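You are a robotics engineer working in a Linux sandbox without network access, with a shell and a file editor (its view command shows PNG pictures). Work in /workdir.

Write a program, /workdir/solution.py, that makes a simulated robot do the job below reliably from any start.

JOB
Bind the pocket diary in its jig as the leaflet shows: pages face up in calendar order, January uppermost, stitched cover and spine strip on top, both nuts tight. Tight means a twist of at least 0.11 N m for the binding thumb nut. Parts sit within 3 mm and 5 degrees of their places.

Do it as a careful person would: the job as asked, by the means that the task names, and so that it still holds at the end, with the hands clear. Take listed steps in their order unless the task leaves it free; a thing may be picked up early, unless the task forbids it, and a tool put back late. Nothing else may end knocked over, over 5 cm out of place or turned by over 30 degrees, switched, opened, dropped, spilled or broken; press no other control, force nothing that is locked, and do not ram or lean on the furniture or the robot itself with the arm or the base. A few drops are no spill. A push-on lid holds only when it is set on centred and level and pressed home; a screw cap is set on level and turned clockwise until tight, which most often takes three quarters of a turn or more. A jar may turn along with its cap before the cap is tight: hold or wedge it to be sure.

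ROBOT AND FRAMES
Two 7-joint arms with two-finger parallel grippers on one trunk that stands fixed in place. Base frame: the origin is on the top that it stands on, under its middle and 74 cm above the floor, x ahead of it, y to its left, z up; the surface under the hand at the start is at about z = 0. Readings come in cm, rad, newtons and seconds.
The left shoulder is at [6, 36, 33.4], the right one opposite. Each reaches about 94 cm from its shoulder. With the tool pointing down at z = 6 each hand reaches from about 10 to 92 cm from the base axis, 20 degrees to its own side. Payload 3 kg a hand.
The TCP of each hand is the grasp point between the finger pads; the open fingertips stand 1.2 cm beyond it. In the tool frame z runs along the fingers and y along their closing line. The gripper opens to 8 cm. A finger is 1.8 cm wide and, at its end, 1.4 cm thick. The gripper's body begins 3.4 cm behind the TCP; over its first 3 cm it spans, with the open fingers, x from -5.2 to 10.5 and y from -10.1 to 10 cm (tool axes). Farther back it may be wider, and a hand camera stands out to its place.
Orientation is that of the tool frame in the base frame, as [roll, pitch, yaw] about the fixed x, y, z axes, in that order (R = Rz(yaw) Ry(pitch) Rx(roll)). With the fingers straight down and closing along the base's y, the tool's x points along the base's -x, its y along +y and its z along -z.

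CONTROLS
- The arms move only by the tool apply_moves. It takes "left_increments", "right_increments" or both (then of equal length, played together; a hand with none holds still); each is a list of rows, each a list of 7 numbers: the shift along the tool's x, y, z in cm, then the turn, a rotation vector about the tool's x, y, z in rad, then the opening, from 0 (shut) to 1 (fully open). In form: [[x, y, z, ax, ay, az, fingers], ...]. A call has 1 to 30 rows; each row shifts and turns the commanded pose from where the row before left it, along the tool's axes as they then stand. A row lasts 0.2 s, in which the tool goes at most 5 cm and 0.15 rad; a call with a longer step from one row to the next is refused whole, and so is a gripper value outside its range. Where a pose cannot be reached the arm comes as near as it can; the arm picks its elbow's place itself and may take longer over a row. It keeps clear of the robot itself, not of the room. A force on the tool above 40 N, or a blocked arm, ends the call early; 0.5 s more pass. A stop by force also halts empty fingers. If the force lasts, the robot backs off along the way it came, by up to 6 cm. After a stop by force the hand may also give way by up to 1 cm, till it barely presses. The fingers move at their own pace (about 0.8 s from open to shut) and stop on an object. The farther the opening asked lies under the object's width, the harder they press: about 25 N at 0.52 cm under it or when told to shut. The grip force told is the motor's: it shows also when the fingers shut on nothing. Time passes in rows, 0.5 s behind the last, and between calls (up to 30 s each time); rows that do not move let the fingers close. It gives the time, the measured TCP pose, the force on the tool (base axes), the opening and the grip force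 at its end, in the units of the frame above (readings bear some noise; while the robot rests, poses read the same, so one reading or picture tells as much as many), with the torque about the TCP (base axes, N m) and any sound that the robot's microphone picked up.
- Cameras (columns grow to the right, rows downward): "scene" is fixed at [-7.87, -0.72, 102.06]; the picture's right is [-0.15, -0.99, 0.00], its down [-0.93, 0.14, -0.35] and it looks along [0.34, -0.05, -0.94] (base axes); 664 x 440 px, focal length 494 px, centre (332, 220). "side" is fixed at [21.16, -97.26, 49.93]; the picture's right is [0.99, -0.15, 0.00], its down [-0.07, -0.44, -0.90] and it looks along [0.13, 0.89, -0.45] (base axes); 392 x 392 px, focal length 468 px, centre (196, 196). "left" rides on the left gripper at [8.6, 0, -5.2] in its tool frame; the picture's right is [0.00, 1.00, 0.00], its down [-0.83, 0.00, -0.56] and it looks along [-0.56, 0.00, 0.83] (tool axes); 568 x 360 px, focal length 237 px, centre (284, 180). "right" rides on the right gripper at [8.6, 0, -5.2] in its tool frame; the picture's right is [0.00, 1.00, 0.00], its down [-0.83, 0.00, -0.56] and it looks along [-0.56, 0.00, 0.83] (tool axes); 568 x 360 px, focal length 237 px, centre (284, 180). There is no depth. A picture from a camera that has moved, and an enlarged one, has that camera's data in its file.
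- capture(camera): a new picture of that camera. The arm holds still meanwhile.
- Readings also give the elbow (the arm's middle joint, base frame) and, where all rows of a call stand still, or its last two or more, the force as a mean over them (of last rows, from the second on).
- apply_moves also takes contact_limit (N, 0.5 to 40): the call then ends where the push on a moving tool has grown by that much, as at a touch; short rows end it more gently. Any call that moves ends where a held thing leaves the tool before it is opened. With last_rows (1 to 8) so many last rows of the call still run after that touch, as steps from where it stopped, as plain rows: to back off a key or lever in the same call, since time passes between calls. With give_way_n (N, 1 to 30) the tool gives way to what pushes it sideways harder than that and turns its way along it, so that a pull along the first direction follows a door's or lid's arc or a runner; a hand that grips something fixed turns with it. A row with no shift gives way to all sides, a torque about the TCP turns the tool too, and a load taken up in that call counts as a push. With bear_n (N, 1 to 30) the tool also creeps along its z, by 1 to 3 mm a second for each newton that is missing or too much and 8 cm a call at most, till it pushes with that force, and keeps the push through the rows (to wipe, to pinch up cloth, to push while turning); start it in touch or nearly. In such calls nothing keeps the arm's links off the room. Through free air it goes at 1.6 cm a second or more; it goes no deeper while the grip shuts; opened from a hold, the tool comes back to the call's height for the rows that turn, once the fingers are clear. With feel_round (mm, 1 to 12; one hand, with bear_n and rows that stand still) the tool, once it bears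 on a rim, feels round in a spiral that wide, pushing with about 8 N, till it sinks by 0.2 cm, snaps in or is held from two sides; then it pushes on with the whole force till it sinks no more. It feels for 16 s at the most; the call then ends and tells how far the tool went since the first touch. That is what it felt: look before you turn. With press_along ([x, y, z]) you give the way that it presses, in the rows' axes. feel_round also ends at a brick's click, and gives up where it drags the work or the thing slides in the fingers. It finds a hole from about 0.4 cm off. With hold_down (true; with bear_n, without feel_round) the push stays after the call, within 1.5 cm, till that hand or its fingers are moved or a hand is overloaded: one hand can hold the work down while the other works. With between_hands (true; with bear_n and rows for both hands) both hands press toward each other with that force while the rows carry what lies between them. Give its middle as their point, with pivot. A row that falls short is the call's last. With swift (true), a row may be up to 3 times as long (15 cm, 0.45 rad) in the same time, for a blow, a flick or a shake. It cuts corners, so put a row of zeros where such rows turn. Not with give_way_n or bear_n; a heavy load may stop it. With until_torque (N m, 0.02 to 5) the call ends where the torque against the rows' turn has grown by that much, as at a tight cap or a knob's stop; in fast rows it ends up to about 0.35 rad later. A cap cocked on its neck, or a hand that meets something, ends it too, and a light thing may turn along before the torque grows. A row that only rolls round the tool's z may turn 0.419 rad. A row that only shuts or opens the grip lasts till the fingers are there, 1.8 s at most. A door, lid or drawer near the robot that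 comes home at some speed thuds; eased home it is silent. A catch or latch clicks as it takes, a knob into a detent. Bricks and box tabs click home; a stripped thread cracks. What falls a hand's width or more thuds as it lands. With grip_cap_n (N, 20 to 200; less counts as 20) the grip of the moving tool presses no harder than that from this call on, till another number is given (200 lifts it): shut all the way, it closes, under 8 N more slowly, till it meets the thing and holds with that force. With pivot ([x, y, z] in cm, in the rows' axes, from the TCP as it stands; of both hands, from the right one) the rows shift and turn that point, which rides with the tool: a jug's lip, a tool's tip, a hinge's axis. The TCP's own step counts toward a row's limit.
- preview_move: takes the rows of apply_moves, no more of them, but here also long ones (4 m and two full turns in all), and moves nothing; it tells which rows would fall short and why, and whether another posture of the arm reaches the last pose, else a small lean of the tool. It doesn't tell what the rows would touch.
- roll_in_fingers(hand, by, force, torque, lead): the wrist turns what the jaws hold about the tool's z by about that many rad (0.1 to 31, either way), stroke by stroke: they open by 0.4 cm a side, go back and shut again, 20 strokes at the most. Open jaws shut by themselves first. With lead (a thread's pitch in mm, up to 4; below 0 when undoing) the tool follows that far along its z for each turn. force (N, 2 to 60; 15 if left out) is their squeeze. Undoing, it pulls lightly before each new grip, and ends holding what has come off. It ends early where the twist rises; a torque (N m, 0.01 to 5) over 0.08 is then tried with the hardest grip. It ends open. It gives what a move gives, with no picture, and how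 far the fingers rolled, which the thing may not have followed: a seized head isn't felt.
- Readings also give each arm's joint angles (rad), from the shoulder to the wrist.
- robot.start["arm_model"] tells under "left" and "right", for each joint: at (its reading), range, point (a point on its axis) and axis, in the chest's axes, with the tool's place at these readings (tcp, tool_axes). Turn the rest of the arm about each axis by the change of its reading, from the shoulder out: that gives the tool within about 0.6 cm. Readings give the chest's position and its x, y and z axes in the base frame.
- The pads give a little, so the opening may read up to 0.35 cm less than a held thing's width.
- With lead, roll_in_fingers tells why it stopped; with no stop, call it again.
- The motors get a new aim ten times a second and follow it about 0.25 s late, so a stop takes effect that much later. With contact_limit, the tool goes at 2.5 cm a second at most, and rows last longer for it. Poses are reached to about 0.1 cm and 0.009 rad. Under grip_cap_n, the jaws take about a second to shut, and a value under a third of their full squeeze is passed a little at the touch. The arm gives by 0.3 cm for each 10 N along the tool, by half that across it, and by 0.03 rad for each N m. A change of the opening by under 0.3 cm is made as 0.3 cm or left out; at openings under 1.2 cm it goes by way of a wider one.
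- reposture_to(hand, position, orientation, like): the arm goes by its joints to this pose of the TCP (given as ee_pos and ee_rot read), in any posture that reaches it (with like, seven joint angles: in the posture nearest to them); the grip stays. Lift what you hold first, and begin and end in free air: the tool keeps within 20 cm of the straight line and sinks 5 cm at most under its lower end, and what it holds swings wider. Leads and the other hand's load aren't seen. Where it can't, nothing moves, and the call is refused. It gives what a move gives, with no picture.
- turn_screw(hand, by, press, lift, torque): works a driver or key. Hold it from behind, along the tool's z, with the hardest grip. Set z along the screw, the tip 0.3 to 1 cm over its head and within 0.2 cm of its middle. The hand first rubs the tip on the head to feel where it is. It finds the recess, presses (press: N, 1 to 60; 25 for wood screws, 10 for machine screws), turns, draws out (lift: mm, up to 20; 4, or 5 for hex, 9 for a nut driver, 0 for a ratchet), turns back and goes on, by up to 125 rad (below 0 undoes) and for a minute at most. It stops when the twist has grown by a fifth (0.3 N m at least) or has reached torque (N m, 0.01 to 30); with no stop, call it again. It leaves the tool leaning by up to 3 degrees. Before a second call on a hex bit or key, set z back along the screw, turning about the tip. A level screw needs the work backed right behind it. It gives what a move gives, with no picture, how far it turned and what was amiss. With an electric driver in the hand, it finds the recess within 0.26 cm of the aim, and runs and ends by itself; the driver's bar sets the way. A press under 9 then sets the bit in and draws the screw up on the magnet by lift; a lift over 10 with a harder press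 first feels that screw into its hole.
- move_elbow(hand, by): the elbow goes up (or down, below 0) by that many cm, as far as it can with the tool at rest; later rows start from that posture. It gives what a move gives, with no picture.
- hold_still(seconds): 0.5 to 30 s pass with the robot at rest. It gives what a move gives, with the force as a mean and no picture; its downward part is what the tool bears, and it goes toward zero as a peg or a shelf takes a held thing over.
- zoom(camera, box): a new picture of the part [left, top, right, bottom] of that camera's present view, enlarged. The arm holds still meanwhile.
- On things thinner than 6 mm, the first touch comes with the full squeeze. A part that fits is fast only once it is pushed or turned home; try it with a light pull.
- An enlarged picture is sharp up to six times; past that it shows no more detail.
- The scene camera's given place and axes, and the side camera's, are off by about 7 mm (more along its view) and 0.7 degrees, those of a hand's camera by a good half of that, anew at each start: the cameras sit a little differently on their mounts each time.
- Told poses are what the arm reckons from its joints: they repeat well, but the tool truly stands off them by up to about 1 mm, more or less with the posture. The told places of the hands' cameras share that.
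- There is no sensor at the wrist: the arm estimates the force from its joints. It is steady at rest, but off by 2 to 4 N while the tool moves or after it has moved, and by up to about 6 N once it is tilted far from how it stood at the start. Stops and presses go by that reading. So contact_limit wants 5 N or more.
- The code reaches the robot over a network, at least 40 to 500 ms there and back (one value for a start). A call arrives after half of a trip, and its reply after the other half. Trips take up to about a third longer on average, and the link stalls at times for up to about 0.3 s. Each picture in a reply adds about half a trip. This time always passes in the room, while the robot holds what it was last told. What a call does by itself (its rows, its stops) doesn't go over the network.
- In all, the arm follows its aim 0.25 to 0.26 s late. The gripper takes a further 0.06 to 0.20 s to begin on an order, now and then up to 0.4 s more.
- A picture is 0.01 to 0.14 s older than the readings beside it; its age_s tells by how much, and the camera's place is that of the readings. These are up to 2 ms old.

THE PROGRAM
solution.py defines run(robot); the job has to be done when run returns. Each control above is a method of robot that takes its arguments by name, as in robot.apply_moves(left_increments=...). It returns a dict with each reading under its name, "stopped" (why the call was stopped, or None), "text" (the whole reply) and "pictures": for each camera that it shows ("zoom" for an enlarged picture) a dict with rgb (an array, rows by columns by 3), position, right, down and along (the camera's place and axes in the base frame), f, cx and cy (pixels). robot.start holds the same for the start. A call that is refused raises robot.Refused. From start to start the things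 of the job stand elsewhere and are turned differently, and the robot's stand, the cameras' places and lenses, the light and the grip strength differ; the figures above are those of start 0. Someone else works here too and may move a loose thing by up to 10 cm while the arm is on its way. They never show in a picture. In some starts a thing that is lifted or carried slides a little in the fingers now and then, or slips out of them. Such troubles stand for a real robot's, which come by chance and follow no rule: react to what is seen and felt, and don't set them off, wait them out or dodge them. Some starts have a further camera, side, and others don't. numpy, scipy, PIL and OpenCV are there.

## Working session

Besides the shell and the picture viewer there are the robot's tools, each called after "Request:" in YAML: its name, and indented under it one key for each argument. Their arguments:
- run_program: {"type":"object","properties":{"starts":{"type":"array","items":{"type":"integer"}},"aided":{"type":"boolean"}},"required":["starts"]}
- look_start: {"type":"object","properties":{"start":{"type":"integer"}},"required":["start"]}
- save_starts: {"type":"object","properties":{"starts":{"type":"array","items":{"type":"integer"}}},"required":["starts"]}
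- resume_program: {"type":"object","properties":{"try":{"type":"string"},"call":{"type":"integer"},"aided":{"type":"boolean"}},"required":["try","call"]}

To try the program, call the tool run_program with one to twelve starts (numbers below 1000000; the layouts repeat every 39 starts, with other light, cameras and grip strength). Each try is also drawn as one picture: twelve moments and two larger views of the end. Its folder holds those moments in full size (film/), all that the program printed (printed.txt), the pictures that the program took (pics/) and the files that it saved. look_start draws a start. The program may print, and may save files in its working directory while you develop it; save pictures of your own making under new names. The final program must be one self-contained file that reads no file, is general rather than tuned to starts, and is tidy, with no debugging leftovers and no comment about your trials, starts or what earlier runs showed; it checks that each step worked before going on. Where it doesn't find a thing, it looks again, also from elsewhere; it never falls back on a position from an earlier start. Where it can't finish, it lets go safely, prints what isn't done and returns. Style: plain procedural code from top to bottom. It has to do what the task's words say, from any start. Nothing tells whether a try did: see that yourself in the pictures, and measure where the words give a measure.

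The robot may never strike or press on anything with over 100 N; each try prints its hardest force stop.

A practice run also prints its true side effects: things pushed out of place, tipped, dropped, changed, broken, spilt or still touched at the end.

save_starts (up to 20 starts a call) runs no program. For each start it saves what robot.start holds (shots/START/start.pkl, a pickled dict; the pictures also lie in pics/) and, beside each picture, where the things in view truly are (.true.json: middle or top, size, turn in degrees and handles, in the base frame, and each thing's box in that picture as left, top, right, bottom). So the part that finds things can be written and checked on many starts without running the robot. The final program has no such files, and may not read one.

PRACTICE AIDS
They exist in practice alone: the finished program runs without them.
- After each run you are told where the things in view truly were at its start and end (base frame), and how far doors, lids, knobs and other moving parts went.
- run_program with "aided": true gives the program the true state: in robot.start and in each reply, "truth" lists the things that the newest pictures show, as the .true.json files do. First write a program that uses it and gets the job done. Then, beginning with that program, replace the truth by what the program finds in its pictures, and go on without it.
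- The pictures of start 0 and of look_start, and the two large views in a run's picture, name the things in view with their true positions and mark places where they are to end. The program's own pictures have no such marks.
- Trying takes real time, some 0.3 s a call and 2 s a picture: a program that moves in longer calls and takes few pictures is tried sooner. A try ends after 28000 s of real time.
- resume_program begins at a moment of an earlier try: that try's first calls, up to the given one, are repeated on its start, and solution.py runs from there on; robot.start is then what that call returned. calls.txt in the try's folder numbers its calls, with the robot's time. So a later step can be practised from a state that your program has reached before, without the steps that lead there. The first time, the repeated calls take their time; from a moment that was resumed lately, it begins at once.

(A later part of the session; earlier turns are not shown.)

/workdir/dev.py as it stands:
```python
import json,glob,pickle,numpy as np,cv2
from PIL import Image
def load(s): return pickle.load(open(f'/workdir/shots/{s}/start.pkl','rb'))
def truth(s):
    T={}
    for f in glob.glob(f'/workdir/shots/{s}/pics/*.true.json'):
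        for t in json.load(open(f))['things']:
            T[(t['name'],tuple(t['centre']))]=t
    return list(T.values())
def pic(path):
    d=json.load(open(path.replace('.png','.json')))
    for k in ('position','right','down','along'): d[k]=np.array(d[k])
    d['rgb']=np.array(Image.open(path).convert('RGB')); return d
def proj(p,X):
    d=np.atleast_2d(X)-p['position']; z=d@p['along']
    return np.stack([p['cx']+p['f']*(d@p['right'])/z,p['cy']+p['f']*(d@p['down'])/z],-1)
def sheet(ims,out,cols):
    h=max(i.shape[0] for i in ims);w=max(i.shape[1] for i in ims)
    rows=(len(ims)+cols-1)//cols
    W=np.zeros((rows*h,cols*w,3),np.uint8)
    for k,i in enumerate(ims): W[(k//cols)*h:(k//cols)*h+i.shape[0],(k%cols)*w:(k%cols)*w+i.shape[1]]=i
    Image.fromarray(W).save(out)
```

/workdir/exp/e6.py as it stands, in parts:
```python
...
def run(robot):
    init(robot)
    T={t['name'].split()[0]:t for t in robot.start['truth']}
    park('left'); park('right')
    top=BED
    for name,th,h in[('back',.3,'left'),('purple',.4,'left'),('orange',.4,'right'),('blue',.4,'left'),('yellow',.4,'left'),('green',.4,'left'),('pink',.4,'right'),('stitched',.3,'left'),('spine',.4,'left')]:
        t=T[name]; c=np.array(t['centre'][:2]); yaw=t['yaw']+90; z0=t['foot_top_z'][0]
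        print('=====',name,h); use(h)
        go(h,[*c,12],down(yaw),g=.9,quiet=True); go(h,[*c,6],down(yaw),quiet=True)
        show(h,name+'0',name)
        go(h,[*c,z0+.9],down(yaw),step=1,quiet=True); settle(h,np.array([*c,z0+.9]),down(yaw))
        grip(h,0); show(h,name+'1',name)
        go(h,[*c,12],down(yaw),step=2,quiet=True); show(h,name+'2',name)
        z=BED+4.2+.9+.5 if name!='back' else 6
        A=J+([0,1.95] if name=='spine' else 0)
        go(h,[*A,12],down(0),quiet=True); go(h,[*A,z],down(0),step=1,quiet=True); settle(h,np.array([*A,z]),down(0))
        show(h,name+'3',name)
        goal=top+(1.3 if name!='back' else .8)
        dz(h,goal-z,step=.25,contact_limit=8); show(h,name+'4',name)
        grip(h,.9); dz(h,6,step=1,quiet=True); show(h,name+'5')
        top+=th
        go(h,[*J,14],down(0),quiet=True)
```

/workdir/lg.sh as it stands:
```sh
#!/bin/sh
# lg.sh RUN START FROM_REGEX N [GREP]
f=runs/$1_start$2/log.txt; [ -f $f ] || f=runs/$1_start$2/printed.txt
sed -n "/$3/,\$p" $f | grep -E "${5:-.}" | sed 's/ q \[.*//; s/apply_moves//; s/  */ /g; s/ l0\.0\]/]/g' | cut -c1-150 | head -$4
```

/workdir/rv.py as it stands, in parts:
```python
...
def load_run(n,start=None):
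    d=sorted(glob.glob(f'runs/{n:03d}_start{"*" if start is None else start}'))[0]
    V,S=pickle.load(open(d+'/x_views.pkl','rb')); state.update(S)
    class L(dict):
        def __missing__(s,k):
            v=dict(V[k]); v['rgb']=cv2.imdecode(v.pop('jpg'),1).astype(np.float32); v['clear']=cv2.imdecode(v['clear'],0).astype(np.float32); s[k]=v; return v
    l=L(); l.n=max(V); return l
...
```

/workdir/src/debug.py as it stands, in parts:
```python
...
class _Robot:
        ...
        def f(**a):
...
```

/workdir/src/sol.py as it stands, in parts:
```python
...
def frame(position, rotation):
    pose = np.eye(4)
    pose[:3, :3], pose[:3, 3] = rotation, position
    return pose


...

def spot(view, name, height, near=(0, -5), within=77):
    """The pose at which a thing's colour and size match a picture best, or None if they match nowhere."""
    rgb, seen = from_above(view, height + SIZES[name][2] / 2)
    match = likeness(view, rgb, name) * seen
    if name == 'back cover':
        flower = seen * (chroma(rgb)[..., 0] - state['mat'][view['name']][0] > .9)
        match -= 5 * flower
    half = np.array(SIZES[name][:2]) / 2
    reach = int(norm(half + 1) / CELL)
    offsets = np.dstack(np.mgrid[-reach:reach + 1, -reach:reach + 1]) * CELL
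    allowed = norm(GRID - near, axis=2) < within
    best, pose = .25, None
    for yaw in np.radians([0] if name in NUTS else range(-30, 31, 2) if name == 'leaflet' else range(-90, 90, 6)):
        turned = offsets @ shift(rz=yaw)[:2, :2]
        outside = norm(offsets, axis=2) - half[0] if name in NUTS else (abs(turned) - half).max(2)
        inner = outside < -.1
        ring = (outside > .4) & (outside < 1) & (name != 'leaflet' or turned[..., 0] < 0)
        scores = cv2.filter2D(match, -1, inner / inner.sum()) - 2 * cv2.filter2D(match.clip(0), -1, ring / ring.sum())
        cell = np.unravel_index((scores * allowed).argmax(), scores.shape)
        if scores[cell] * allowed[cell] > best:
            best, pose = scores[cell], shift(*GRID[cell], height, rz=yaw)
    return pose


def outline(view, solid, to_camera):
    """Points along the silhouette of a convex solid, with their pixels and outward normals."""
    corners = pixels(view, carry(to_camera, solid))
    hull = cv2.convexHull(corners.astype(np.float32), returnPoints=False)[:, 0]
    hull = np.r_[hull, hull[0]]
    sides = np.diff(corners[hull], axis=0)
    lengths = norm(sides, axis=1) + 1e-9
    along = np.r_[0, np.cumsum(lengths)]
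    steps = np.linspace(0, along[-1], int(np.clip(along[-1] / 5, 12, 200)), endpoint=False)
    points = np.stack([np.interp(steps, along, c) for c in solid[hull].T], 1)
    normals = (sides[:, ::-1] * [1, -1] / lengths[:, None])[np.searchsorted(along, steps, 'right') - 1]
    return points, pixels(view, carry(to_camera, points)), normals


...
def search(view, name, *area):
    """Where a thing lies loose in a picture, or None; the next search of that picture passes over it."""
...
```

```bash
cd /workdir && cat src/debug.py; ls runs | tail -15; ./lg.sh 058 214 'stack' 70
```

```text
# ================= debugging wrapper (development only)
import time as _time, pickle as _pickle, traceback as _tb, inspect as _inspect
from PIL import Image as _Image
np.set_printoptions(precision=2, suppress=True, linewidth=200)
_D = dict(n=0, truth=[], t0=_time.time(), depth=0)
_LOG = open('log.txt', 'w')
def _p(*a):
    print(f"{state['reading']['clock']:.0f}s c{_D.get('calls',0)}", ' ' * _D['depth'], *a, flush=True, file=_LOG)
def _s(v):
    if isinstance(v, np.ndarray) and v.shape == (4, 4):
        w = v @ DOWN if v[2, 2] < 0 else v
        return f"[{v[0,3]:.2f} {v[1,3]:.2f} {v[2,3]:.2f} y{np.degrees(heading(w)):.1f} l{np.degrees(lean(v)):.1f}]"
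    if isinstance(v, dict): return f"v{v.get('n')}"
    if isinstance(v, (tuple, list)): return '(' + ','.join(_s(x) for x in v) + ')'
    if isinstance(v, (float, np.floating)): return f'{v:.2f}'
    return str(v)
def _truth(name, pose):
    key = {'held strip': 'spine strip', **dict.fromkeys(NUTS, 'thumb nut'), 'front cover': 'front cover'}.get(name, name)
    T = [t for t in _D['truth'] if key in t['name']]
    if not T or pose is None: return ''
    t = min(T, key=lambda t: norm(np.array(t['centre'][:2]) - pose[:2, 3]))
    return f"T{t['centre'][:2]} z{t['foot_top_z'][0]} y{t['yaw']+90:.0f} l{t['tilt']}"
class _Robot:
    def __init__(self, r): self.r = r; self.start = r.start; self.Refused = r.Refused
    def __getattr__(self, k):
        def f(**a):
            _D['calls'] = _D.get('calls', 0) + 1
            t = _time.time()
            out = getattr(self.r, k)(**a)
            _D[k] = _D.get(k, 0) + 1; _D['t_'+k] = _D.get('t_'+k, 0.) + _time.time() - t
            if out.get('truth') is not None and k in ('capture', 'zoom'): _D['truth'] = out['truth']
            extra = [l for l in out['text'].split('\n') if l and not l.startswith(('stopped', 'left_', 'right_', 'chest', 'clock')) and 'joints allow' not in l and 'stops so far' not in l]
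            if k in ('apply_moves', 'roll_in_fingers', 'reposture_to') and (out['stopped'] or extra):
                h = state['hand']; _p('   !', k, str(out['stopped'] or '').replace('the force on the tool changed by as much as was asked','touch')[:50], ' | '.join(extra)[:200], out[h + '_ee_pos'], 'F', out[h + '_force'], 'w', out[h + '_width'], 'q', out[h + '_joint angles'] if 'reach' in out['text'] or k != 'apply_moves' else '')
            if 'bear_n' in a: _p('   bear', round(POST_TIP - out[state['hand'] + '_ee_pos'][2] + state['held'][2, 3], 2), out[state['hand'] + '_ee_pos'], out[state['hand'] + '_force'])
            if k == 'preview_move' and 'every row is in reach' not in out['text'] and VERBOSE > 1: _p('   preview', out['text'][:200].replace('\n', ' '))
            return out
        return f
VERBOSE = 1
def _wrap(name, before=False):
    f = globals()[name]
    def g(*a, **k):
        if before: _p(name, *[_s(x) for x in a])
        _D['depth'] += before
        try: out = f(*a, **k)
        finally: _D['depth'] -= before
        tr = ''
        if name in ('refine', 'spot', 'locate'): tr = _truth(a[1], out[0] if name == 'refine' else out)
        if name == 'refine' and not np.any(a[3]): _p(' share', _s(out[1]))
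        elif name == 'refine': _p(' refine', _s(a[0]), a[1][:6], _s(out), 'd', (inv(a[2]) @ out[0])[:3, 3], tr)
        elif name == 'spot': _p(' spot', _s(a[0]), a[1][:6], _s(out), tr)
        elif name == 'choose_grip': _p(' grip', out[0][0], np.degrees(out[0][1:3]), out[0][3:], 'previews', _D.get('preview_move'))
        elif name == 'fingers': _p(' fingers', a[0], '->', width(), state['reading'][state['hand'] + '_gripper_force'], _s(tool()), 'q', np.array(state['reading'][state['hand'] + '_joint angles']))
        elif name == 'calibrate': _p(' mount', state['mount'][a[0]][:3, 3], np.degrees(Rotation.from_matrix(state['mount'][a[0]][:3, :3]).as_rotvec()), _s(state['jig']), state['mat'][a[0]])
        elif name == 'fit':
            if len(a[3]) == 9: _p(' calib share', _s(out[1]), len(a[0]))
        else: _p('=', name, _s(out))
        return out
    globals()[name] = g
for _n in ('refine', 'spot', 'choose_grip', 'fingers', 'calibrate', 'fit', 'is_seated', 'close_on', 'nut_is_down', 'how_nut_rests', 'is_upright'):
    _wrap(_n)
for _n in ('stack', 'pick', 'thread', 'set_down', 'fasten', 'start_nut', 'screw_down', 'survey', 'fetch', 'tighten', 'move_nuts_clear', 'sweep'):
    _wrap(_n, True)
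_look = look
def look(*a, **k):
    v = _look(*a, **k); _D['n'] += 1; v['n'] = _D['n']
    d = {k: (x.astype(np.uint8) if k in ('rgb', 'clear') else x) for k, x in v.items()}
    d['jpg'] = cv2.imencode('.jpg', d.pop('rgb'), [1, 97, cv2.IMWRITE_JPEG_SAMPLING_FACTOR, cv2.IMWRITE_JPEG_SAMPLING_FACTOR_444])[1]; d['clear'] = cv2.imencode('.png', d['clear'])[1]
    d['truth'] = _D['truth']; _D.setdefault('views', {})[v['n']] = d
    return v
_run = run
def run(robot):
    try:
        _run(_Robot(robot))
    except Exception:
        print(_tb.format_exc())
    _pickle.dump((_D.get('views'), {k: state.get(k) for k in ('mat', 'mount', 'jig', 'leaflet', 'seat', 'top')}), open('x_views.pkl', 'wb'))
    _p('real', round(_time.time() - _D['t0']), {k: round(v) for k, v in _D.items() if isinstance(v, (int, float))}, 'cpu', round(_time.process_time()))
055_start210
055_start211
055_start53
058_start201
058_start204
058_start211
058_start212
058_start213
058_start214
058_start215
058_start216
058_start217
058_start218
058_start219
058_start220
77s c41 stack back cover
77s c41 fetch back cover
77s c41 spot v1 back c [36.25 21.00 2.00 y-6.0] T[36.2, 21.0] z2.0 y-5 l0
77s c41 pick back cover [36.25 21.00 2.00 y-6.0] None
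77s c42 grip left [0. 0.] (0, True) previews 11
84s c44 spot v12 back c [36.25 21.25 2.00 y-6.0] T[36.2, 21.0] z2.0 y-5 l0
84s c44 refine (v12) back c ([36.29 20.98 1.83 y-4.7 l0.7],0.85) d [ 0.07 -0.26 -0.17] T[36.2, 21.0] z2.0 y-5 l0
84s c44 refine (v12) back c ([36.23 21.02 2.00 y-4.8],0.86) d [-0.06 0.03 -0. ] T[36.2, 21.0] z2.0 y-5 l0
84s c44 share 0.87
89s c46 refine (v12,v13) back c ([36.30 20.99 1.88 y-4.6 l0.8],0.81) d [ 0.07 -0.03 -0.12] T[36.2, 21.0] z2.0 y-5 l0
89s c46 refine (v12,v13) back c ([36.23 21.02 2.00 y-4.7],0.76) d [-0.07 0.03 -0. ] T[36.2, 21.0] z2.0 y-5 l0
89s c46 share 0.68
96s c48 fingers 0 -> 5.72 37.1 [36.26 21.00 2.75 y-4.6 l0.1]
96s c48 = close_on True
96s c49 refine (v14) back c ([36.24 21.06 2.00 y-4.8],0.71) d [ 0.01 0.04 -0. ] T[36.2, 21.0] z2.0 y-5 l0
99s c51 = pick [36.24 21.06 2.00 y-4.8]
99s c51 = fetch [36.24 21.06 2.00 y-4.8]
99s c51 thread back cover
99s c52 ! stopped in row 7 (left hand): the held thing left [31.92, 5.9, 10.43] F [-0.1, -0.5, 0.9] w 0.42 q 
101s c52 = thread None
101s c53 refine (v15) jig ([31.56 5.03 -0.01 y-0.0],0.94) d [-0. 0.01 -0.01] 
101s c53 refine (v15) back c ([31.56 5.03 2.59 y-0.0],0.00) d [-0. 0. -0.] T[32.4, 15.5] z-0.8 y177 l101
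101s c53 = is_seated False
101s c53 fetch back cover
101s c53 spot v1 back c [26.50 -7.00 2.00 y-6.0] T[32.4, 15.5] z-0.8 y177 l101
101s c53 pick back cover [26.50 -7.00 2.00 y-6.0] None
117s c57 grip left [0. 0.] (0, True) previews 12
122s c59 spot v16 back c [26.75 -7.00 2.00 y-6.0] T[32.4, 15.5] z-0.8 y177 l101
122s c59 refine (v16) back c ([25.89 -6.82 3.03 y-3.9 l2.2],1.00) d [-0.88 0.09 1.03] T[32.4, 15.5] z-0.8 y177 l101
122s c59 share 1.00
125s c61 refine (v16,v17) back c ([25.87 -6.84 2.88 y-4.0 l0.2],0.80) d [-0.02 -0.02 -0.16] T[32.4, 15.5] z-0.8 y177 l101
125s c61 share 0.83
132s c63 fingers 0 -> 0.0 27.7 [25.82 -6.83 3.60 y-4.2 l0.7]
132s c63 = close_on False
134s c64 fingers 7.9 -> 7.87 0.0 [25.83 -6.83 3.59 y-4.2 l0.7]
135s c66 grip left [180. 0.] (0, True) previews 13
142s c68 spot v18 back c [27.00 -6.75 2.88 y-6.0] T[32.4, 15.5] z-0.8 y177 l101
142s c68 refine (v18) back c ([27.12 -6.87 3.06 y-3.8 l3.0],0.99) d [ 0.14 -0.11 0.19] T[32.4, 15.5] z-0.8 y177 l101
142s c68 share 0.99
146s c70 refine (v18,v19) back c ([27.21 -6.88 2.89 y-3.9 l1.6],0.85) d [ 0.08 0. -0.17] T[32.4, 15.5] z-0.8 y177 l101
146s c70 share 0.84
152s c72 fingers 0 -> 0.0 29.2 [27.20 -6.90 3.61 y176.3 l1.2]
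152s c72 = close_on False
154s c73 fingers 7.9 -> 7.87 0.0 [27.20 -6.90 3.61 y176.3 l1.2]
175s c78 grip right [0. 0.] (0, True) previews 14
179s c80 spot v20 back c [26.00 -6.50 2.89 y-6.0] T[32.4, 15.5] z-0.8 y177 l101
179s c80 refine (v20) back c ([25.94 -6.51 3.13 y-3.4 l3.1],1.00) d [-0.06 -0.01 0.24] T[32.4, 15.5] z-0.8 y177 l101
179s c80 share 1.00
183s c82 refine (v20,v21) back c ([25.87 -6.44 2.89 y-3.5 l0.4],0.73) d [-0.06 0.06 -0.25] T[32.4, 15.5] z-0.8 y177 l101
183s c82 share 0.85
190s c84 fingers 0 -> 0.0 19.2 [25.88 -6.39 3.56 y-3.3 l0.3]
190s c84 = close_on False
192s c85 fingers 7.9 -> 7.9 0.1 [25.88 -6.39 3.55 y-3.3 l0.3]
193s c87 grip right [180. 0.] (0, True) previews 15
200s c89 spot v22 back c [26.75 -5.75 2.89 y-6.0] T[32.4, 15.5] z-0.8 y177 l101
200s c89 refine (v22) back c ([27.09 -5.91 3.10 y-6.7 l3.0],1.00) d [ 0.35 -0.12 0.21] T[32.4, 15.5] z-0.8 y177 l101
200s c89 share 1.00
204s c91 refine (v22,v23) back c ([27.09 -5.87 2.86 y-6.3 l0.4],0.65) d [-0.02 0.04 -0.24] T[32.4, 15.5] z-0.8 y177 l101
204s c91 share 0.79
210s c93 fingers 0 -> 0.0 28.7 [27.06 -5.91 3.58 y173.9 l0.3]
210s c93 = close_on False
212s c94 fingers 7.9 -> 7.88 0.0 [27.06 -5.91 3.57 y173.9 l0.3]
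214s c96 grip right [0. 0.] (0, True) previews 16
220s c98 spot v24 back c [26.00 -5.75 2.86 y-6.0] T[32.4, 15.5] z-0.8 y177 l101
220s c98 refine (v24) back c ([25.88 -5.72 3.09 y-5.8 l2.9],0.92) d [-0.13 0.02 0.24] T[32.4, 15.5] z-0.8 y177 l101
220s c98 share 0.93
225s c100 refine (v24,v25) back c ([25.84 -5.72 2.86 y-6.3 l0.2],0.82) d [-0.02 -0.02 -0.23] T[32.4, 15.5] z-0.8 y177 l101
225s c100 share 0.84
232s c102 fingers 0 -> 0.0 29.0 [25.82 -5.74 3.58 y-6.0 l0.3]
232s c102 = close_on False
```

```bash
cd /workdir && cat rv.py; ls runs/058_start214; tail -20 runs/058_start214/printed.txt | cut -c1-300
```

```text
import pickle,sys,glob
exec(open('src/sol.py').read())
from dev import sheet,Image
np.set_printoptions(precision=3,suppress=True,linewidth=200)
def load_run(n,start=None):
    d=sorted(glob.glob(f'runs/{n:03d}_start{"*" if start is None else start}'))[0]
    V,S=pickle.load(open(d+'/x_views.pkl','rb')); state.update(S)
    class L(dict):
        def __missing__(s,k):
            v=dict(V[k]); v['rgb']=cv2.imdecode(v.pop('jpg'),1).astype(np.float32); v['clear']=cv2.imdecode(v['clear'],0).astype(np.float32); s[k]=v; return v
    l=L(); l.n=max(V); return l
def draw(v,name=None,pose=None,reach=3,k=2):
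    im=cv2.resize((v['rgb']*(.8+.2*v['clear'][...,None])).astype(np.uint8),None,fx=k,fy=k,interpolation=cv2.INTER_CUBIC)
    cv2.putText(im,str(v['n']),(5,22),0,.8,(255,255,0),2)
    if name is None: return im
    T=inv(camera_of(v))@pose
    for s,c in model_of(name):
        for u in outline(v,s,T)[1]: cv2.circle(im,tuple(np.round((u+.5)*k-.5).astype(int).tolist()),1,(0,255,255),-1)
        P,at,n,w=find_edges(v,s,c,T,reach)
        for u,ww in zip(at,w):
            if ww>.3: cv2.circle(im,tuple(np.round((u+.5)*k-.5).astype(int).tolist()),1,(255,0,0),-1)
    return im
def P(x,y,z,yaw=0): return shift(x,y,z,rz=np.radians(yaw))
if __name__=='__main__':
    V=load_run(int(sys.argv[1]),None if sys.argv[2]=='-' else sys.argv[2]); ids=[int(a) for a in sys.argv[3:]]
    sheet([draw(V[i],k=1) for i in ids],'view/a.png',min(3,len(ids)))
calls.txt
film
film.png
log.txt
pics
printed.txt
solution.py
x_views.pkl
Not finished: the right arm is stuck.
The hand was not taken away: the right arm is stuck.
```

```bash
cd /workdir && python3 rv.py 58 214 1 15 16 17; tail -40 runs/058_start214/log.txt | cut -c1-220; for f in runs/05[3-8]_start*/log.txt; do grep -H 'held thing left' $f | cut -c1-170; done
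```

```text
580s c237      fingers 7.9 -> 7.9 0.0 [26.94 -6.69 3.62 y172.1 l0.2] q [ 0.52  0.28  0.27  2.77 -0.64  0.13 -1.58]
599s c242      grip left [0. 0.] (0, True) previews 31
603s c244      spot v54 back c [25.75 -6.50 2.86 y-6.0 l0.0] T[32.4, 15.5] z-0.8 y177 l101
603s c244      refine (v54) back c ([25.72 -6.52 3.10 y-7.5 l3.0],0.98) d [-0.03 -0.02  0.25] T[32.4, 15.5] z-0.8 y177 l101
603s c244      share 0.99
607s c246      refine (v54,v55) back c ([25.71 -6.54 2.89 y-7.7 l0.4],0.77) d [-0.   -0.03 -0.21] T[32.4, 15.5] z-0.8 y177 l101
607s c246      share 0.78
614s c248      fingers 0 -> 0.0 25.9 [25.72 -6.56 3.71 y-7.5 l0.7] q [ 0.55  0.47  0.48  2.43 -0.62  0.35  1.45]
614s c248     = close_on False
616s c249      fingers 7.9 -> 7.87 0.0 [25.72 -6.56 3.70 y-7.5 l0.7] q [ 0.55  0.47  0.48  2.43 -0.62  0.35  1.45]
617s c251      grip left [180.   0.] (0, True) previews 32
624s c253      spot v56 back c [26.75 -6.50 2.89 y-12.0 l0.0] T[32.4, 15.5] z-0.8 y177 l101
624s c253      refine (v56) back c ([26.84 -6.65 3.08 y-7.7 l2.8],0.99) d [ 0.12 -0.13  0.19] T[32.4, 15.5] z-0.8 y177 l101
624s c253      share 0.99
628s c255      refine (v56,v57) back c ([26.94 -6.66 2.90 y-7.9 l2.1],0.82) d [ 0.08  0.   -0.19] T[32.4, 15.5] z-0.8 y177 l101
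628s c255      share 0.86
635s c257      fingers 0 -> 0.0 28.7 [26.95 -6.67 3.54 y171.9 l2.3] q [ 0.05  0.73  0.91  2.36 -1.19  0.58 -1.36]
635s c257     = close_on False
636s c258      fingers 7.9 -> 7.9 0.0 [26.95 -6.68 3.54 y171.9 l2.3] q [ 0.05  0.73  0.91  2.36 -1.19  0.58 -1.36]
658s c263      grip left [0. 0.] (0, True) previews 33
662s c265      spot v58 back c [25.50 -9.00 2.90 y-12.0 l0.0] T[32.4, 15.5] z-0.8 y177 l101
662s c265      refine (v58) back c ([25.44 -9.14 2.60 y-8.2 l17.5],0.91) d [-0.03 -0.15 -0.3 ] T[32.4, 15.5] z-0.8 y177 l101
662s c265      share 0.91
662s c265    = pick None
684s c271     spot v59 back c [25.75 -9.50 2.00 y-6.0 l0.0] T[32.4, 15.5] z-0.8 y177 l101
684s c271    pick back cover [25.75 -9.50 2.00 y-6.0 l0.0] None
684s c272      grip right [0. 0.] (0, True) previews 35
691s c274      spot v60 back c [26.00 -9.50 2.00 y-12.0 l0.0] T[32.4, 15.5] z-0.8 y177 l101
691s c274      refine (v60) back c ([25.40 -9.38 2.52 y-7.6 l13.9],0.85) d [-0.61 -0.    0.52] T[32.4, 15.5] z-0.8 y177 l101
691s c274      share 0.86
696s c276      refine (v60,v61) back c ([25.30 -9.47 2.42 y-7.7 l18.7],0.60) d [-0.09 -0.13 -0.07] T[32.4, 15.5] z-0.8 y177 l101
696s c276      share 0.76
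696s c277        ! apply_moves stopped in row 8 (right hand): touch; the commande  [25.31, -10.18, 5.12] F [-0.7, -0.4, 1.2] w 7.9 q 
700s c278     = close_on False
701s c279      fingers 7.9 -> 7.9 0.1 [25.27 -10.13 5.18 y-7.5 l17.0] q [-0.28  0.67  1.24  2.92  1.02 -0.52 -0.08]
703s c281        ! apply_moves  right hand out of reach, approached as far as the arm can: row 3 (row 3: joint 3, 4 at its end (1 is at the shoulder); short by 2.8 cm and 0.035 rad) [30.06, -15.86, 11.99] F [1.0, 0.5, 0.
705s c282        ! apply_moves  right hand out of reach, approached as far as the arm can: row 1 (row 1: joint 3, 4 at its end (1 is at the shoulder); short by 3.3 cm and 0.0 rad) [30.18, -15.83, 12.08] F [0.3, 0.5, 1.6]
706s c283     ! apply_moves  right hand out of reach, approached as far as the arm can: row 2 (row 2: joint 3, 4 at its end (1 is at the shoulder); short by 3.7 cm and 0.052 rad) [30.45, -16.1, 12.09] F [0.4, 0.4, 0.5] w
707s c284     ! apply_moves  right hand out of reach, approached as far as the arm can: row 1 (row 1: joint 3, 4 at its end (1 is at the shoulder); short by 3.2 cm and 0.0 rad) [30.43, -16.1, 12.18] F [0.2, 0.5, 0.3] w 7
708s c284  real 753 {'n': 61, 't0': 1798165595, 'depth': 0, 'calls': 284, 'apply_moves': 161, 't_apply_moves': 432, 'reposture_to': 27, 't_reposture_to': 146, 'capture': 61, 't_capture': 90, 'preview_move': 35, 't_previe
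runs/053_start82/log.txt:310s c176        ! apply_moves stopped in row 2 (right hand): the held thing left  [41.79, -15.02, 10.28] F [-0.4, -0.2, -0.6] w 2.65 q 
runs/055_start204/log.txt:496s c359        ! apply_moves stopped in row 2 (right hand): the held thing left  [36.91, -35.2, 8.91] F [-1.4, 0.1, -0.2] w 0.0 q 
runs/055_start210/log.txt:183s c103        ! apply_moves stopped in row 1 (right hand): the held thing left  [22.89, 28.32, 4.36] F [-1.9, 2.4, 1.2] w 0.0 q 
runs/055_start210/log.txt:614s c377       ! apply_moves stopped in row 3 (right hand): the held thing left  [41.03, -35.41, 10.5] F [0.2, 0.2, 3.2] w 0.0 q 
runs/055_start211/log.txt:692s c537       ! apply_moves stopped in row 3 (left hand): the held thing left   [35.31, -30.45, 10.32] F [0.0, -1.0, 0.8] w 0.0 q 
runs/058_start214/log.txt:99s c52       ! apply_moves stopped in row 7 (left hand): the held thing left   [31.92, 5.9, 10.43] F [-0.1, -0.5, 0.9] w 0.42 q 
```

View /workdir/view/a.png

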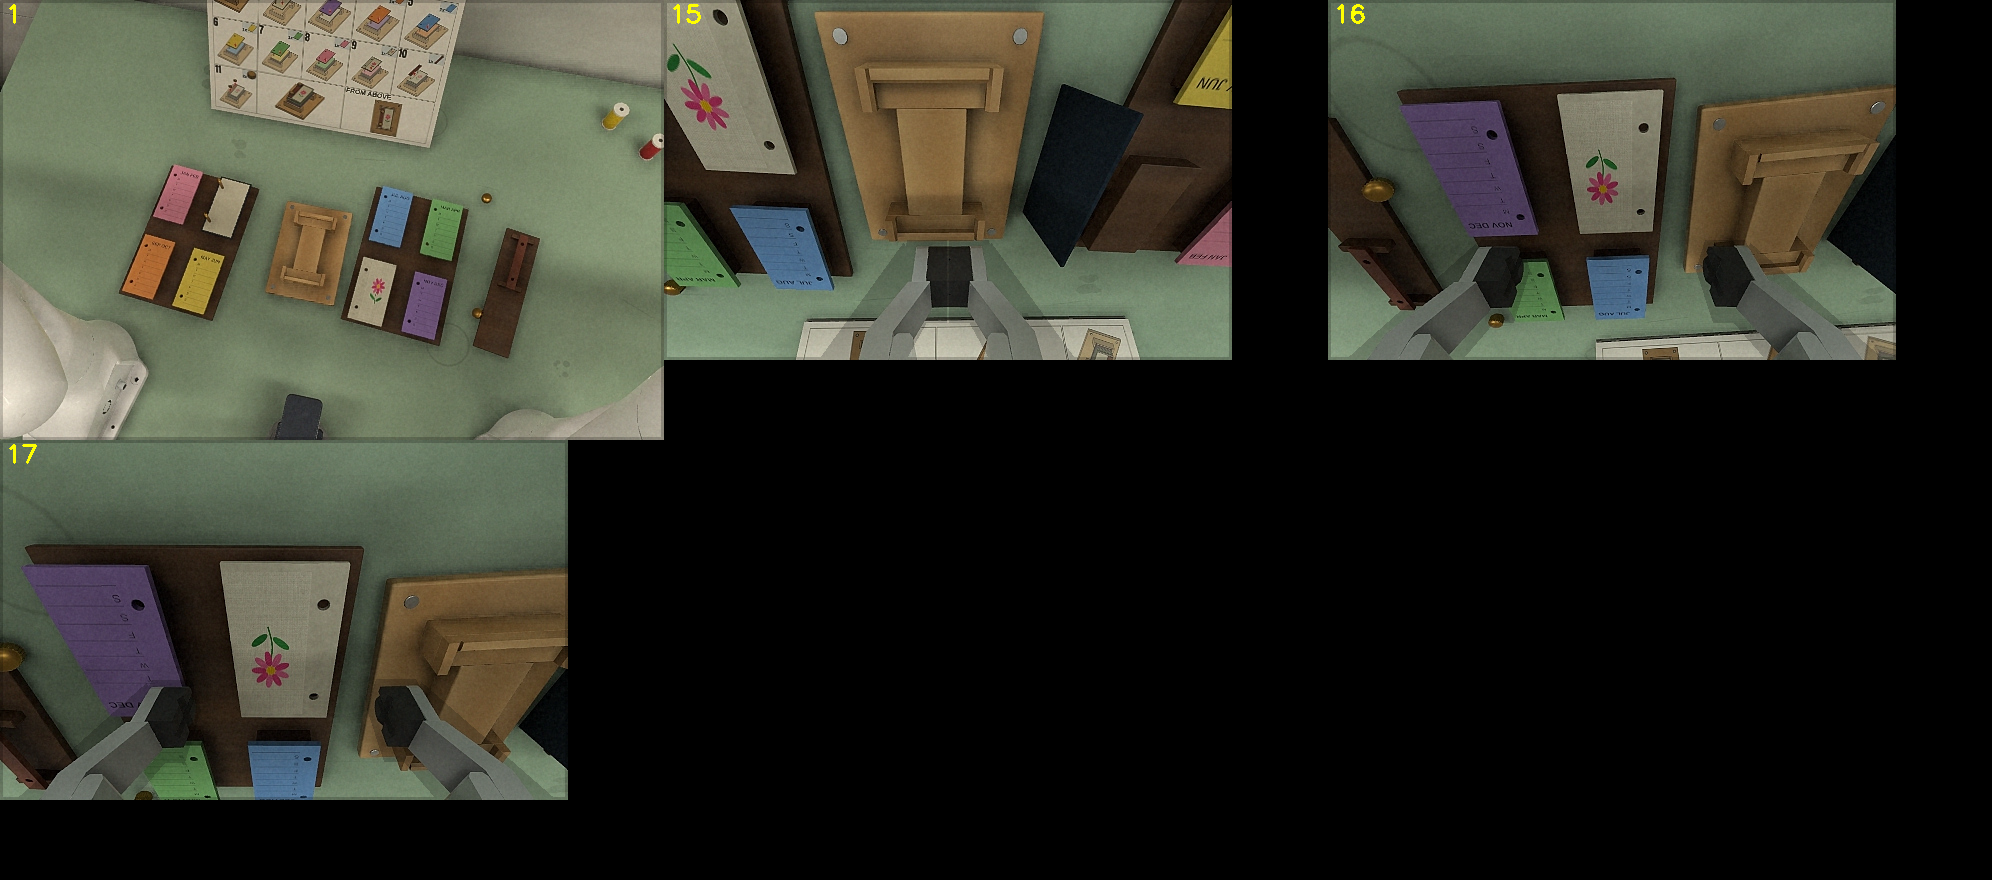

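```bash
cd /workdir && cat dev.py; ls *.py exp; ls runs | awk -F_ '{print $1}' | uniq -c | tail -22; du -sh runs; df -h . | tail -1; nproc
```

```text
import json,glob,pickle,numpy as np,cv2
from PIL import Image
def load(s): return pickle.load(open(f'/workdir/shots/{s}/start.pkl','rb'))
def truth(s):
    T={}
    for f in glob.glob(f'/workdir/shots/{s}/pics/*.true.json'):
        for t in json.load(open(f))['things']:
            T[(t['name'],tuple(t['centre']))]=t
    return list(T.values())
def pic(path):
    d=json.load(open(path.replace('.png','.json')))
    for k in ('position','right','down','along'): d[k]=np.array(d[k])
    d['rgb']=np.array(Image.open(path).convert('RGB')); return d
def proj(p,X):
    d=np.atleast_2d(X)-p['position']; z=d@p['along']
    return np.stack([p['cx']+p['f']*(d@p['right'])/z,p['cy']+p['f']*(d@p['down'])/z],-1)
def sheet(ims,out,cols):
    h=max(i.shape[0] for i in ims);w=max(i.shape[1] for i in ims)
    rows=(len(ims)+cols-1)//cols
    W=np.zeros((rows*h,cols*w,3),np.uint8)
    for k,i in enumerate(ims): W[(k//cols)*h:(k//cols)*h+i.shape[0],(k%cols)*w:(k%cols)*w+i.shape[1]]=i
    Image.fromarray(W).save(out)
dev.py
ed.py
edit1.py
edit2.py
edit3.py
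edit4.py
edit5.py
g1.py
g2.py
g3.py
g4.py
g5.py
grid.py
mont.py
rv.py
solution.py
stats1.py
t0.py
t1.py
t10.py
t11.py
t12.py
t13.py
t14.py
t15.py
t16.py
t17.py
t18.py
t19.py
t2.py
t3.py
t30.py
t31.py
t32.py
t33.py
t34.py
t35.py
t36.py
t37.py
t38.py
t39.py
t4.py
t40.py
t41.py
t42.py
t43.py
t44.py
t5.py
t6.py
t7.py
t8.py
t9.py
vdev.py

exp:
e2.py
e3.py
e4.py
e5.py
e5a.py
e6.py
e6a.py
e7.py
e8.py
e9.py
kin.py
lib.py
r1.py
r2.py
t1.py
t2.py
t3.py
t4.py
t5.py
t6.py
t7.py
t8.py
t9.py
      4 034
     12 035
      1 036
      1 037
      1 038
      1 039
      8 040
      6 041
      1 042
     10 043
     12 044
      1 045
      1 046
      1 047
      4 048
      1 049
      1 050
      1 051
      1 052
      7 053
     12 055
     12 058
5.0G	runs
/dev/vda        252G  9.4G   72G  12% /
2
```

```bash
cd /workdir && cat > t45.py <<'EOF'
import re,glob,sys
src=open('rv.py').read().split("if __name__")[0]
exec(src)
code=open('src/sol.py').read()
i=code.index('def spot('); j=code.index('def outline(')
def variant(pen,thr):
    exec(code[i:j].replace('5 * flower',f'{pen} * flower').replace('> .9)',f'> {thr})').replace('return pose','return pose, best').replace('best, pose = .25','best, pose = -9'),globals())
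    return globals()['spot']
vs={k:variant(*k) for k in [(5,.9),(20,.9),(20,.7)]}
for d in sorted(glob.glob('runs/05[358]_start*')):
    n,s=re.findall(r'(\d+)_start(\d+)',d)[0]
    try: V=load_run(int(n),s)
    except Exception as e: continue
    log=open(d+'/log.txt').read()
    ids=[int(x) for x in re.findall(r'spot v(\d+) back c',log)][:2]
    out=[]
    for k in ids:
        v=V[k]; T=V[1]['truth']
        b=[t for t in T if 'back cover' in t['name']]; f=[t for t in T if 'front cover' in t['name'] or 'stitched' in t['name']]
        if not b or not f: print([t['name'] for t in T]); continue
        if k==1: v['clear'][3:-3,3:-3]=1
        for key,sp in vs.items():
            out.append('%.2f/%.2f'%(sp(v,'back cover',2,b[0]['centre'][:2],2)[1], sp(v,'back cover',2,f[0]['centre'][:2],4)[1]))
        out.append('|')
    print(n,s,*out,flush=True)
EOF
python3 t45.py
```

```text
053 31 0.81/0.68 0.81/0.32 0.81/0.27 | 0.76/0.00 0.76/0.00 0.76/0.00 |
053 45 0.77/0.56 0.77/0.21 0.77/0.19 | 0.74/0.00 0.74/0.00 0.74/0.00 |
053 59 0.81/0.60 0.81/0.23 0.81/0.23 | 0.74/0.00 0.74/0.00 0.74/0.00 |
053 6 0.80/0.68 0.80/0.31 0.80/0.26 | 0.75/0.00 0.75/0.00 0.75/0.00 |
053 70 0.82/0.61 0.82/0.22 0.82/0.21 | 0.74/0.00 0.74/0.00 0.74/0.00 |
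053 82 0.81/0.61 0.81/0.23 0.81/0.23 | 0.74/0.00 0.74/0.00 0.74/0.00 |
055 201
055 202 0.81/0.62 0.81/0.28 0.81/0.26 | 0.71/0.00 0.71/0.00 0.71/0.00 |
055 203 0.84/0.55 0.84/0.24 0.84/0.24 | 0.73/0.00 0.73/0.00 0.73/0.00 |
055 204 0.80/0.62 0.80/0.21 0.80/0.21 | 0.76/0.00 0.76/0.00 0.76/0.00 |
055 205 0.82/0.64 0.82/0.23 0.82/0.23 | 0.73/0.00 0.73/0.00 0.73/0.00 |
055 206 0.80/0.60 0.80/0.21 0.80/0.21 | 0.74/0.00 0.74/0.00 0.74/0.00 |
055 207 0.80/0.61 0.80/0.22 0.80/0.22 | 0.74/0.00 0.74/0.00 0.74/0.00 |
055 208 0.81/0.66 0.81/0.23 0.81/0.22 | 0.73/0.01 0.73/0.01 0.73/0.01 |
055 209 0.80/0.59 0.80/0.21 0.80/0.21 | 0.73/0.00 0.73/0.00 0.73/0.00 |
055 210 0.80/0.55 0.80/0.21 0.78/0.21 | 0.72/0.00 0.72/0.00 0.72/0.00 |
055 211 0.75/0.55 0.75/0.24 0.75/0.24 | 0.77/0.00 0.77/0.00 0.77/0.00 |
055 53 0.87/0.74 0.87/0.48 0.87/0.27 | 0.75/0.00 0.75/0.00 0.75/0.00 |
058 201 0.83/0.62 0.83/0.25 0.83/0.25 | 0.73/0.00 0.73/0.00 0.73/0.00 |
058 204 0.80/0.60 0.80/0.21 0.80/0.20 | 0.76/0.00 0.76/0.00 0.76/0.00 |
058 211 0.76/0.53 0.76/0.23 0.76/0.23 | 0.73/0.00 0.73/0.00 0.73/0.00 |
058 212 0.80/0.64 0.80/0.22 0.80/0.22 | 0.74/0.00 0.74/0.00 0.74/0.00 |
058 213 0.82/0.63 0.82/0.24 0.82/0.24 | 0.72/0.00 0.72/0.00 0.72/0.00 |
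058 214 0.82/0.58 0.82/0.24 0.82/0.24 | 0.73/0.00 0.73/0.00 0.73/0.00 |
058 215 0.67/0.55 0.67/0.27 0.67/0.26 | 0.73/0.00 0.71/0.00 0.71/0.00 |
058 216 0.80/0.76 0.80/0.52 0.80/0.24 | 0.74/0.00 0.74/0.00 0.74/0.00 |
058 217 0.82/0.50 0.82/0.21 0.82/0.19 | 0.68/0.00 0.68/0.00 0.68/0.00 |
058 218 0.80/0.57 0.80/0.20 0.78/0.20 | 0.74/0.00 0.74/0.00 0.74/0.00 |
058 219 0.80/0.63 0.80/0.24 0.80/0.24 | 0.76/0.00 0.76/0.00 0.76/0.00 |
058 220 0.82/0.59 0.82/0.25 0.82/0.25 | 0.73/0.00 0.73/0.00 0.73/0.00 |
```

```bash
cd /workdir && cat > t46.py <<'EOF'
import re,glob,os
tot=0
for d in sorted(glob.glob('runs/0[2-5]*_start*')):
    f=d+'/log.txt'
    if not os.path.exists(f): f=d+'/printed.txt'
    if not os.path.exists(f): continue
    L=open(f).read().split('\n')
    if not any('stack back cover' in l for l in L): continue
    tot+=1; cur=None; ph=None
    for i,l in enumerate(L):
        m=re.search(r' (stack .*|fasten \d|move_nuts_clear|sweep .*)$',l)
        if m: cur=m.group(1)
        m=re.search(r' (pick|thread|set_down|start_nut|screw_down) ',l+' ')
        if m and '=' not in l: ph=m.group(1)
        if 'held thing left' in l or 'left the tool' in l:
            print(d[5:],cur,ph,re.findall(r'\[[-\d., ]+\]',l)[:1], '|', open(d+'/printed.txt').read().strip().split('\n')[-1][:50])
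print(tot)
EOF
python3 t46.py
```

```text
035_start14 stack front cover thread ['[28.04, -9.27, 10.46]'] | The diary is bound and both nuts are tight.
035_start35 fasten 1 start_nut ['[35.94, -41.46, 10.48]'] | Not finished: a nut is not known to be down and ti
035_start5 stack back cover pick ['[33.99, 17.1, 9.56]'] | The diary is bound and both nuts are tight.
043_start41 stack purple page block pick ['[27.01, -27.03, 10.23]'] | The diary is bound and both nuts are tight.
043_start8 fasten 1 start_nut ['[36.44, -36.35, 10.55]'] | The diary is bound and both nuts are tight.
044_start73 fasten 0 set_down ['[36.37, -31.82, 10.44]'] | The diary is bound and both nuts are tight.
048_start70 stack None pick ['[17.48, -21.69, 6.11]'] | Not finished: no hand reaches the spine strip.
053_start82 stack green page block pick ['[41.79, -15.02, 10.28]'] | The diary is bound and both nuts are tight.
055_start204 fasten 1 pick ['[36.91, -35.2, 8.91]'] | Not finished: no hand reaches the lying nut.
055_start210 stack orange page block pick ['[22.89, 28.32, 4.36]'] | The diary is bound and both nuts are tight.
055_start210 fasten 1 start_nut ['[41.03, -35.41, 10.5]'] | The diary is bound and both nuts are tight.
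055_start211 fasten 0 start_nut ['[35.31, -30.45, 10.32]'] | The diary is bound and both nuts are tight.
058_start214 stack back cover thread ['[31.92, 5.9, 10.43]'] | The hand was not taken away: the right arm is stuc
98
```

```bash
cd /workdir && grep -n -B12 -A22 'force on the tool\|above 40\|overload' runs/058_start219/log.txt | cut -c1-170 | head -70; grep -c '' runs/058_start219/log.txt; grep '!' runs/058_start219/log.txt | tail -22 | cut -c1-260
```

```text
499
587s c356       ! apply_moves stopped in row 11 (left hand): the force on the to  [34.95, 1.82, 7.47] F [1.0, -1.5, 1.1] w 1.68 q 
744s c435      ! roll_in_fingers the twist at the wrist rose to the torque asked fo fingers rolled: 0.0 | strokes: 2 [28.26, 1.94, 7.45] F [-1.3, 0.6, 0.9] w 2.78 q [1.04, 0.239, 0.0, 2.592, 0.0, 0.309, -2.969]
760s c439      ! roll_in_fingers the twist at the wrist rose to the torque asked fo fingers rolled: 0.035 | strokes: 2 [28.25, 1.91, 7.43] F [-1.8, 0.2, 1.3] w 2.78 q [1.021, 0.239, 0.017, 2.594, -0.017, 0.307, -2.951]
798s c450      ! roll_in_fingers the twist at the wrist rose to the torque asked fo fingers rolled: 0.017 | strokes: 2 [34.97, 1.88, 7.44] F [1.1, -1.0, 0.9] w 2.78 q [0.239, 0.311, 0.546, 2.545, -0.466, 0.365, 1.689]
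814s c454      ! roll_in_fingers the twist at the wrist rose to the torque asked fo fingers rolled: 0.035 | strokes: 2 [34.92, 1.86, 7.4] F [0.1, -0.3, 0.4] w 2.78 q [0.258, 0.307, 0.531, 2.546, -0.454, 0.361, 1.702]
```

```bash
cd /workdir && sed -n '/fasten 0/,/fasten 1/p' runs/058_start219/log.txt | cut -c1-170 | tail -42; grep -n '^35[4-8]' runs/058_start219/calls.txt | cut -c1-300
```

```text
478s c294      refine (v107) nut ([13.22 -18.17 -0.00 y0.3 l0.0],1.00) d [-0.  0. -0.] T[13.2, -18.1] z0.0 y114 l0
478s c294      share 1.00
481s c296      refine (v107,v108) nut ([13.34 -18.12 -0.15 y-0.0 l0.0],0.98) d [ 0.11  0.04 -0.15] T[13.2, -18.1] z0.0 y114 l0
481s c296      refine (v107,v108) nut ([13.22 -18.17 -0.00 y-0.0 l0.0],0.98) d [-0.11 -0.04 -0.  ] T[13.2, -18.1] z0.0 y114 l0
481s c296      refine (v107,v108) nut ([13.21 -18.17 -0.00 y-0.0 l0.0],0.98) d [-0.01 -0.   -0.  ] T[13.2, -18.1] z0.0 y114 l0
481s c296      share 0.97
486s c298      fingers 0 -> 1.68 37.7 [13.16 -18.18 1.34 y14.7 l0.6] q [ 1.32  0.6   0.1   2.19 -0.14  0.36  1.79]
486s c298     = close_on True
488s c300    = pick [13.21 -18.17 -0.00 y-0.0 l0.0]
488s c300   = fetch [13.21 -18.17 -0.00 y-0.0 l0.0]
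488s c300   start_nut [34.89 1.82 0.00 y0.2 l0.0]
492s c302     refine (v109) nut ([35.11 1.75 8.52 y16.3 l0.6],0.64) d [ 0.05 -0.04 -0.  ] T[35.0, 1.8] z8.5 y131 l1
492s c302    = is_upright True
492s c302     refine (v109) post ([34.94 1.82 0.00 y0.2 l0.0],0.71) d [0.06 0.   0.  ] 
494s c305       bear 0.32 [34.88, 1.81, 7.82] [1.1, -0.3, 2.1]
499s c307     fingers 3 -> 2.97 0.0 [34.96 1.79 7.79 y31.0 l0.2] q [ 0.89  0.24 -0.01  2.57  0.01  0.33  1.4 ]
499s c307   = start_nut [34.94 1.82 0.00 y0.2 l0.0]
499s c307   screw_down [34.94 1.82 0.00 y0.2 l0.0]
502s c310     fingers 0 -> 1.68 37.8 [34.90 1.82 7.38 y31.5 l0.4] q [ 0.9   0.26 -0.02  2.56  0.    0.33  1.42]
506s c312     fingers 3 -> 2.99 0.1 [34.86 1.81 7.38 y138.9 l0.3] q [-0.02  0.39  0.78  2.52 -0.69  0.43 -2.49]
512s c315     fingers 0 -> 1.73 37.8 [34.94 1.80 7.38 y30.8 l0.2] q [ 0.85  0.26  0.02  2.56 -0.01  0.33  1.41]
516s c317     fingers 3 -> 3.01 0.1 [34.92 1.79 7.39 y139.1 l0.3] q [ 0.    0.38  0.76  2.52 -0.68  0.43 -2.5 ]
521s c320     fingers 0 -> 1.68 37.8 [34.94 1.82 7.42 y30.8 l0.2] q [ 0.87  0.26  0.    2.56 -0.01  0.33  1.41]
526s c322     fingers 3 -> 2.97 0.0 [34.95 1.83 7.37 y138.5 l0.1] q [-0.01  0.39  0.77  2.52 -0.68  0.42 -2.51]
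531s c325     fingers 0 -> 1.68 38.0 [35.01 1.88 7.38 y30.9 l0.1] q [0.86 0.26 0.   2.56 0.   0.32 1.41]
535s c327     fingers 3 -> 2.99 0.1 [34.99 1.83 7.37 y139.3 l0.2] q [-0.01  0.39  0.77  2.52 -0.69  0.43 -2.49]
540s c330     fingers 0 -> 1.68 38.1 [34.94 1.77 7.41 y30.8 l0.3] q [0.86 0.26 0.01 2.56 0.   0.33 1.41]
544s c332     fingers 3 -> 2.99 0.1 [34.92 1.87 7.45 y139.1 l0.3] q [-0.01  0.38  0.76  2.53 -0.68  0.41 -2.5 ]
549s c335     fingers 0 -> 1.68 38.1 [34.95 1.82 7.41 y30.8 l0.2] q [ 0.87  0.26 -0.    2.56 -0.01  0.33  1.41]
554s c337     fingers 3 -> 2.99 0.0 [34.95 1.80 7.49 y139.5 l0.1] q [ 0.    0.38  0.76  2.52 -0.67  0.42 -2.5 ]
559s c340     fingers 0 -> 1.7 37.6 [34.95 1.83 7.43 y30.8 l0.4] q [ 0.88  0.26 -0.01  2.57 -0.01  0.32  1.42]
563s c342     fingers 3 -> 2.99 0.0 [34.96 1.85 7.43 y139.1 l0.3] q [-0.01  0.38  0.76  2.52 -0.69  0.42 -2.49]
568s c345     fingers 0 -> 1.68 38.5 [34.93 1.83 7.40 y30.8 l0.3] q [ 0.87  0.26  0.    2.56 -0.    0.33  1.41]
573s c347     fingers 3 -> 2.99 0.1 [34.91 1.77 7.36 y139.2 l0.1] q [ 0.01  0.38  0.76  2.52 -0.67  0.42 -2.5 ]
578s c350     fingers 0 -> 1.68 38.2 [34.91 1.84 7.35 y30.9 l0.1] q [ 0.87  0.26 -0.    2.56  0.    0.32  1.41]
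582s c352     fingers 3 -> 2.99 0.0 [34.97 1.77 7.36 y139.1 l0.2] q [-0.01  0.39  0.76  2.52 -0.69  0.43 -2.49]
587s c355     fingers 0 -> 1.68 37.6 [34.97 1.86 7.43 y30.9 l0.4] q [0.86 0.26 0.01 2.57 0.01 0.32 1.4 ]
587s c356       ! apply_moves stopped in row 11 (left hand): the force on the to  [34.95, 1.82, 7.47] F [1.0, -1.5, 1.1] w 1.68 q 
591s c357     fingers 3 -> 2.99 0.0 [34.95 1.82 7.46 y146.6 l0.1] q [ 0.02  0.37  0.74  2.52 -0.65  0.41 -2.39]
592s c358   = screw_down True
592s c358  = fasten (left,[34.94 1.82 0.00 y0.2 l0.0])
592s c358  fasten 1
354:354 585.7 s apply_moves
355:355 587.0 s apply_moves
356:356 590.1 s apply_moves
357:357 591.3 s apply_moves
358:358 592.2 s apply_moves
```

```bash
cd /workdir && for f in runs/05[58]_start*/log.txt; do echo $(basename $(dirname $f)) $(grep -o 'rolled: [-0-9.]* | strokes: [0-9]*' $f | sed 's/rolled: //; s/ | strokes: /\//') $(grep -c 'force on the to' $f); done; grep -rn until_torque exp/*.py src/*.py edit*.py | cut -c1-220; ls runs/058_start219; cat runs/058_start219/printed.txt
```

```text
055_start201 0
055_start202 0.035/2 0.035/2 0.349/2 0.279/2 0
055_start203 0.314/2 0.279/2 0.035/2 0.035/2 0
055_start204 0
055_start205 0.035/2 0.035/2 0.035/2 0.035/2 0
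055_start206 0.122/2 0.035/2 0.035/2 0.035/2 0
055_start207 0.314/2 0.192/2 0.035/2 0.035/2 0
055_start208 0.035/2 0.035/2 0.035/2 0.035/2 0
055_start209 0.035/2 0.035/2 0.035/2 0.035/2 0
055_start210 0.035/2 0.035/2 0.035/2 0.035/2 0
055_start211 0.017/2 0.035/2 0.035/2 0.157/2 1
055_start53 0.035/2 0.035/2 0.035/2 0.035/2 0
058_start201 0.017/2 0.035/2 0.035/2 0.035/2 0
058_start204 0.035/2 0.035/2 0.035/2 0.035/2 0
058_start211 0.035/2 0.035/2 0.035/2 0.035/2 0
058_start212 0.035/2 0.035/2 0.035/2 0.035/2 0
058_start213 0.035/2 0.035/2 0.017/2 0.035/2 0
058_start214 0
058_start215 0.035/2 0.035/2 0.035/2 0.035/2 0
058_start216 0.0/2 0.035/2 0.035/2 0.035/2 0
058_start217 0.297/2 0.314/2 0.035/2 0.035/2 0
058_start218 0.017/2 0.035/2 0.017/2 0.017/2 0
058_start219 0.0/2 0.035/2 0.017/2 0.035/2 1
058_start220 0.017/2 0.035/2 0.035/2 0.035/2 0
exp/t2.py:23:                r = call('apply_moves', right_increments=[[0, 0, 0, 0, 0, .04, o / 8]] * 6, until_torque=tq)
exp/t7.py:21:                    r = call('apply_moves', right_increments=[[0, 0, 0, 0, 0, pace, 0]] * 5, until_torque=tq); fingers(3)
src/sol_v2.py:800:        twist = roll(STROKE, .4, until_torque=.2)
edit1.py:404:        twist = roll(STROKE, .4, until_torque=.2)
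edit2.py:205:        tight = stroke >= free_strokes and holding('nut') and all(roll(.23, .04, until_torque=TIGHT) for _ in range(3))
edit4.py:38:        elif stroke >= free_strokes and all(roll(.23, .04, until_torque=TIGHT) for _ in range(3)):
edit5.py:259:        elif stroke >= free_strokes and all(roll(.23, .04, until_torque=TIGHT) for _ in range(3)):
calls.txt
film
film.png
log.txt
pics
printed.txt
solution.py
x_views.pkl
The diary is bound and both nuts are tight.
```

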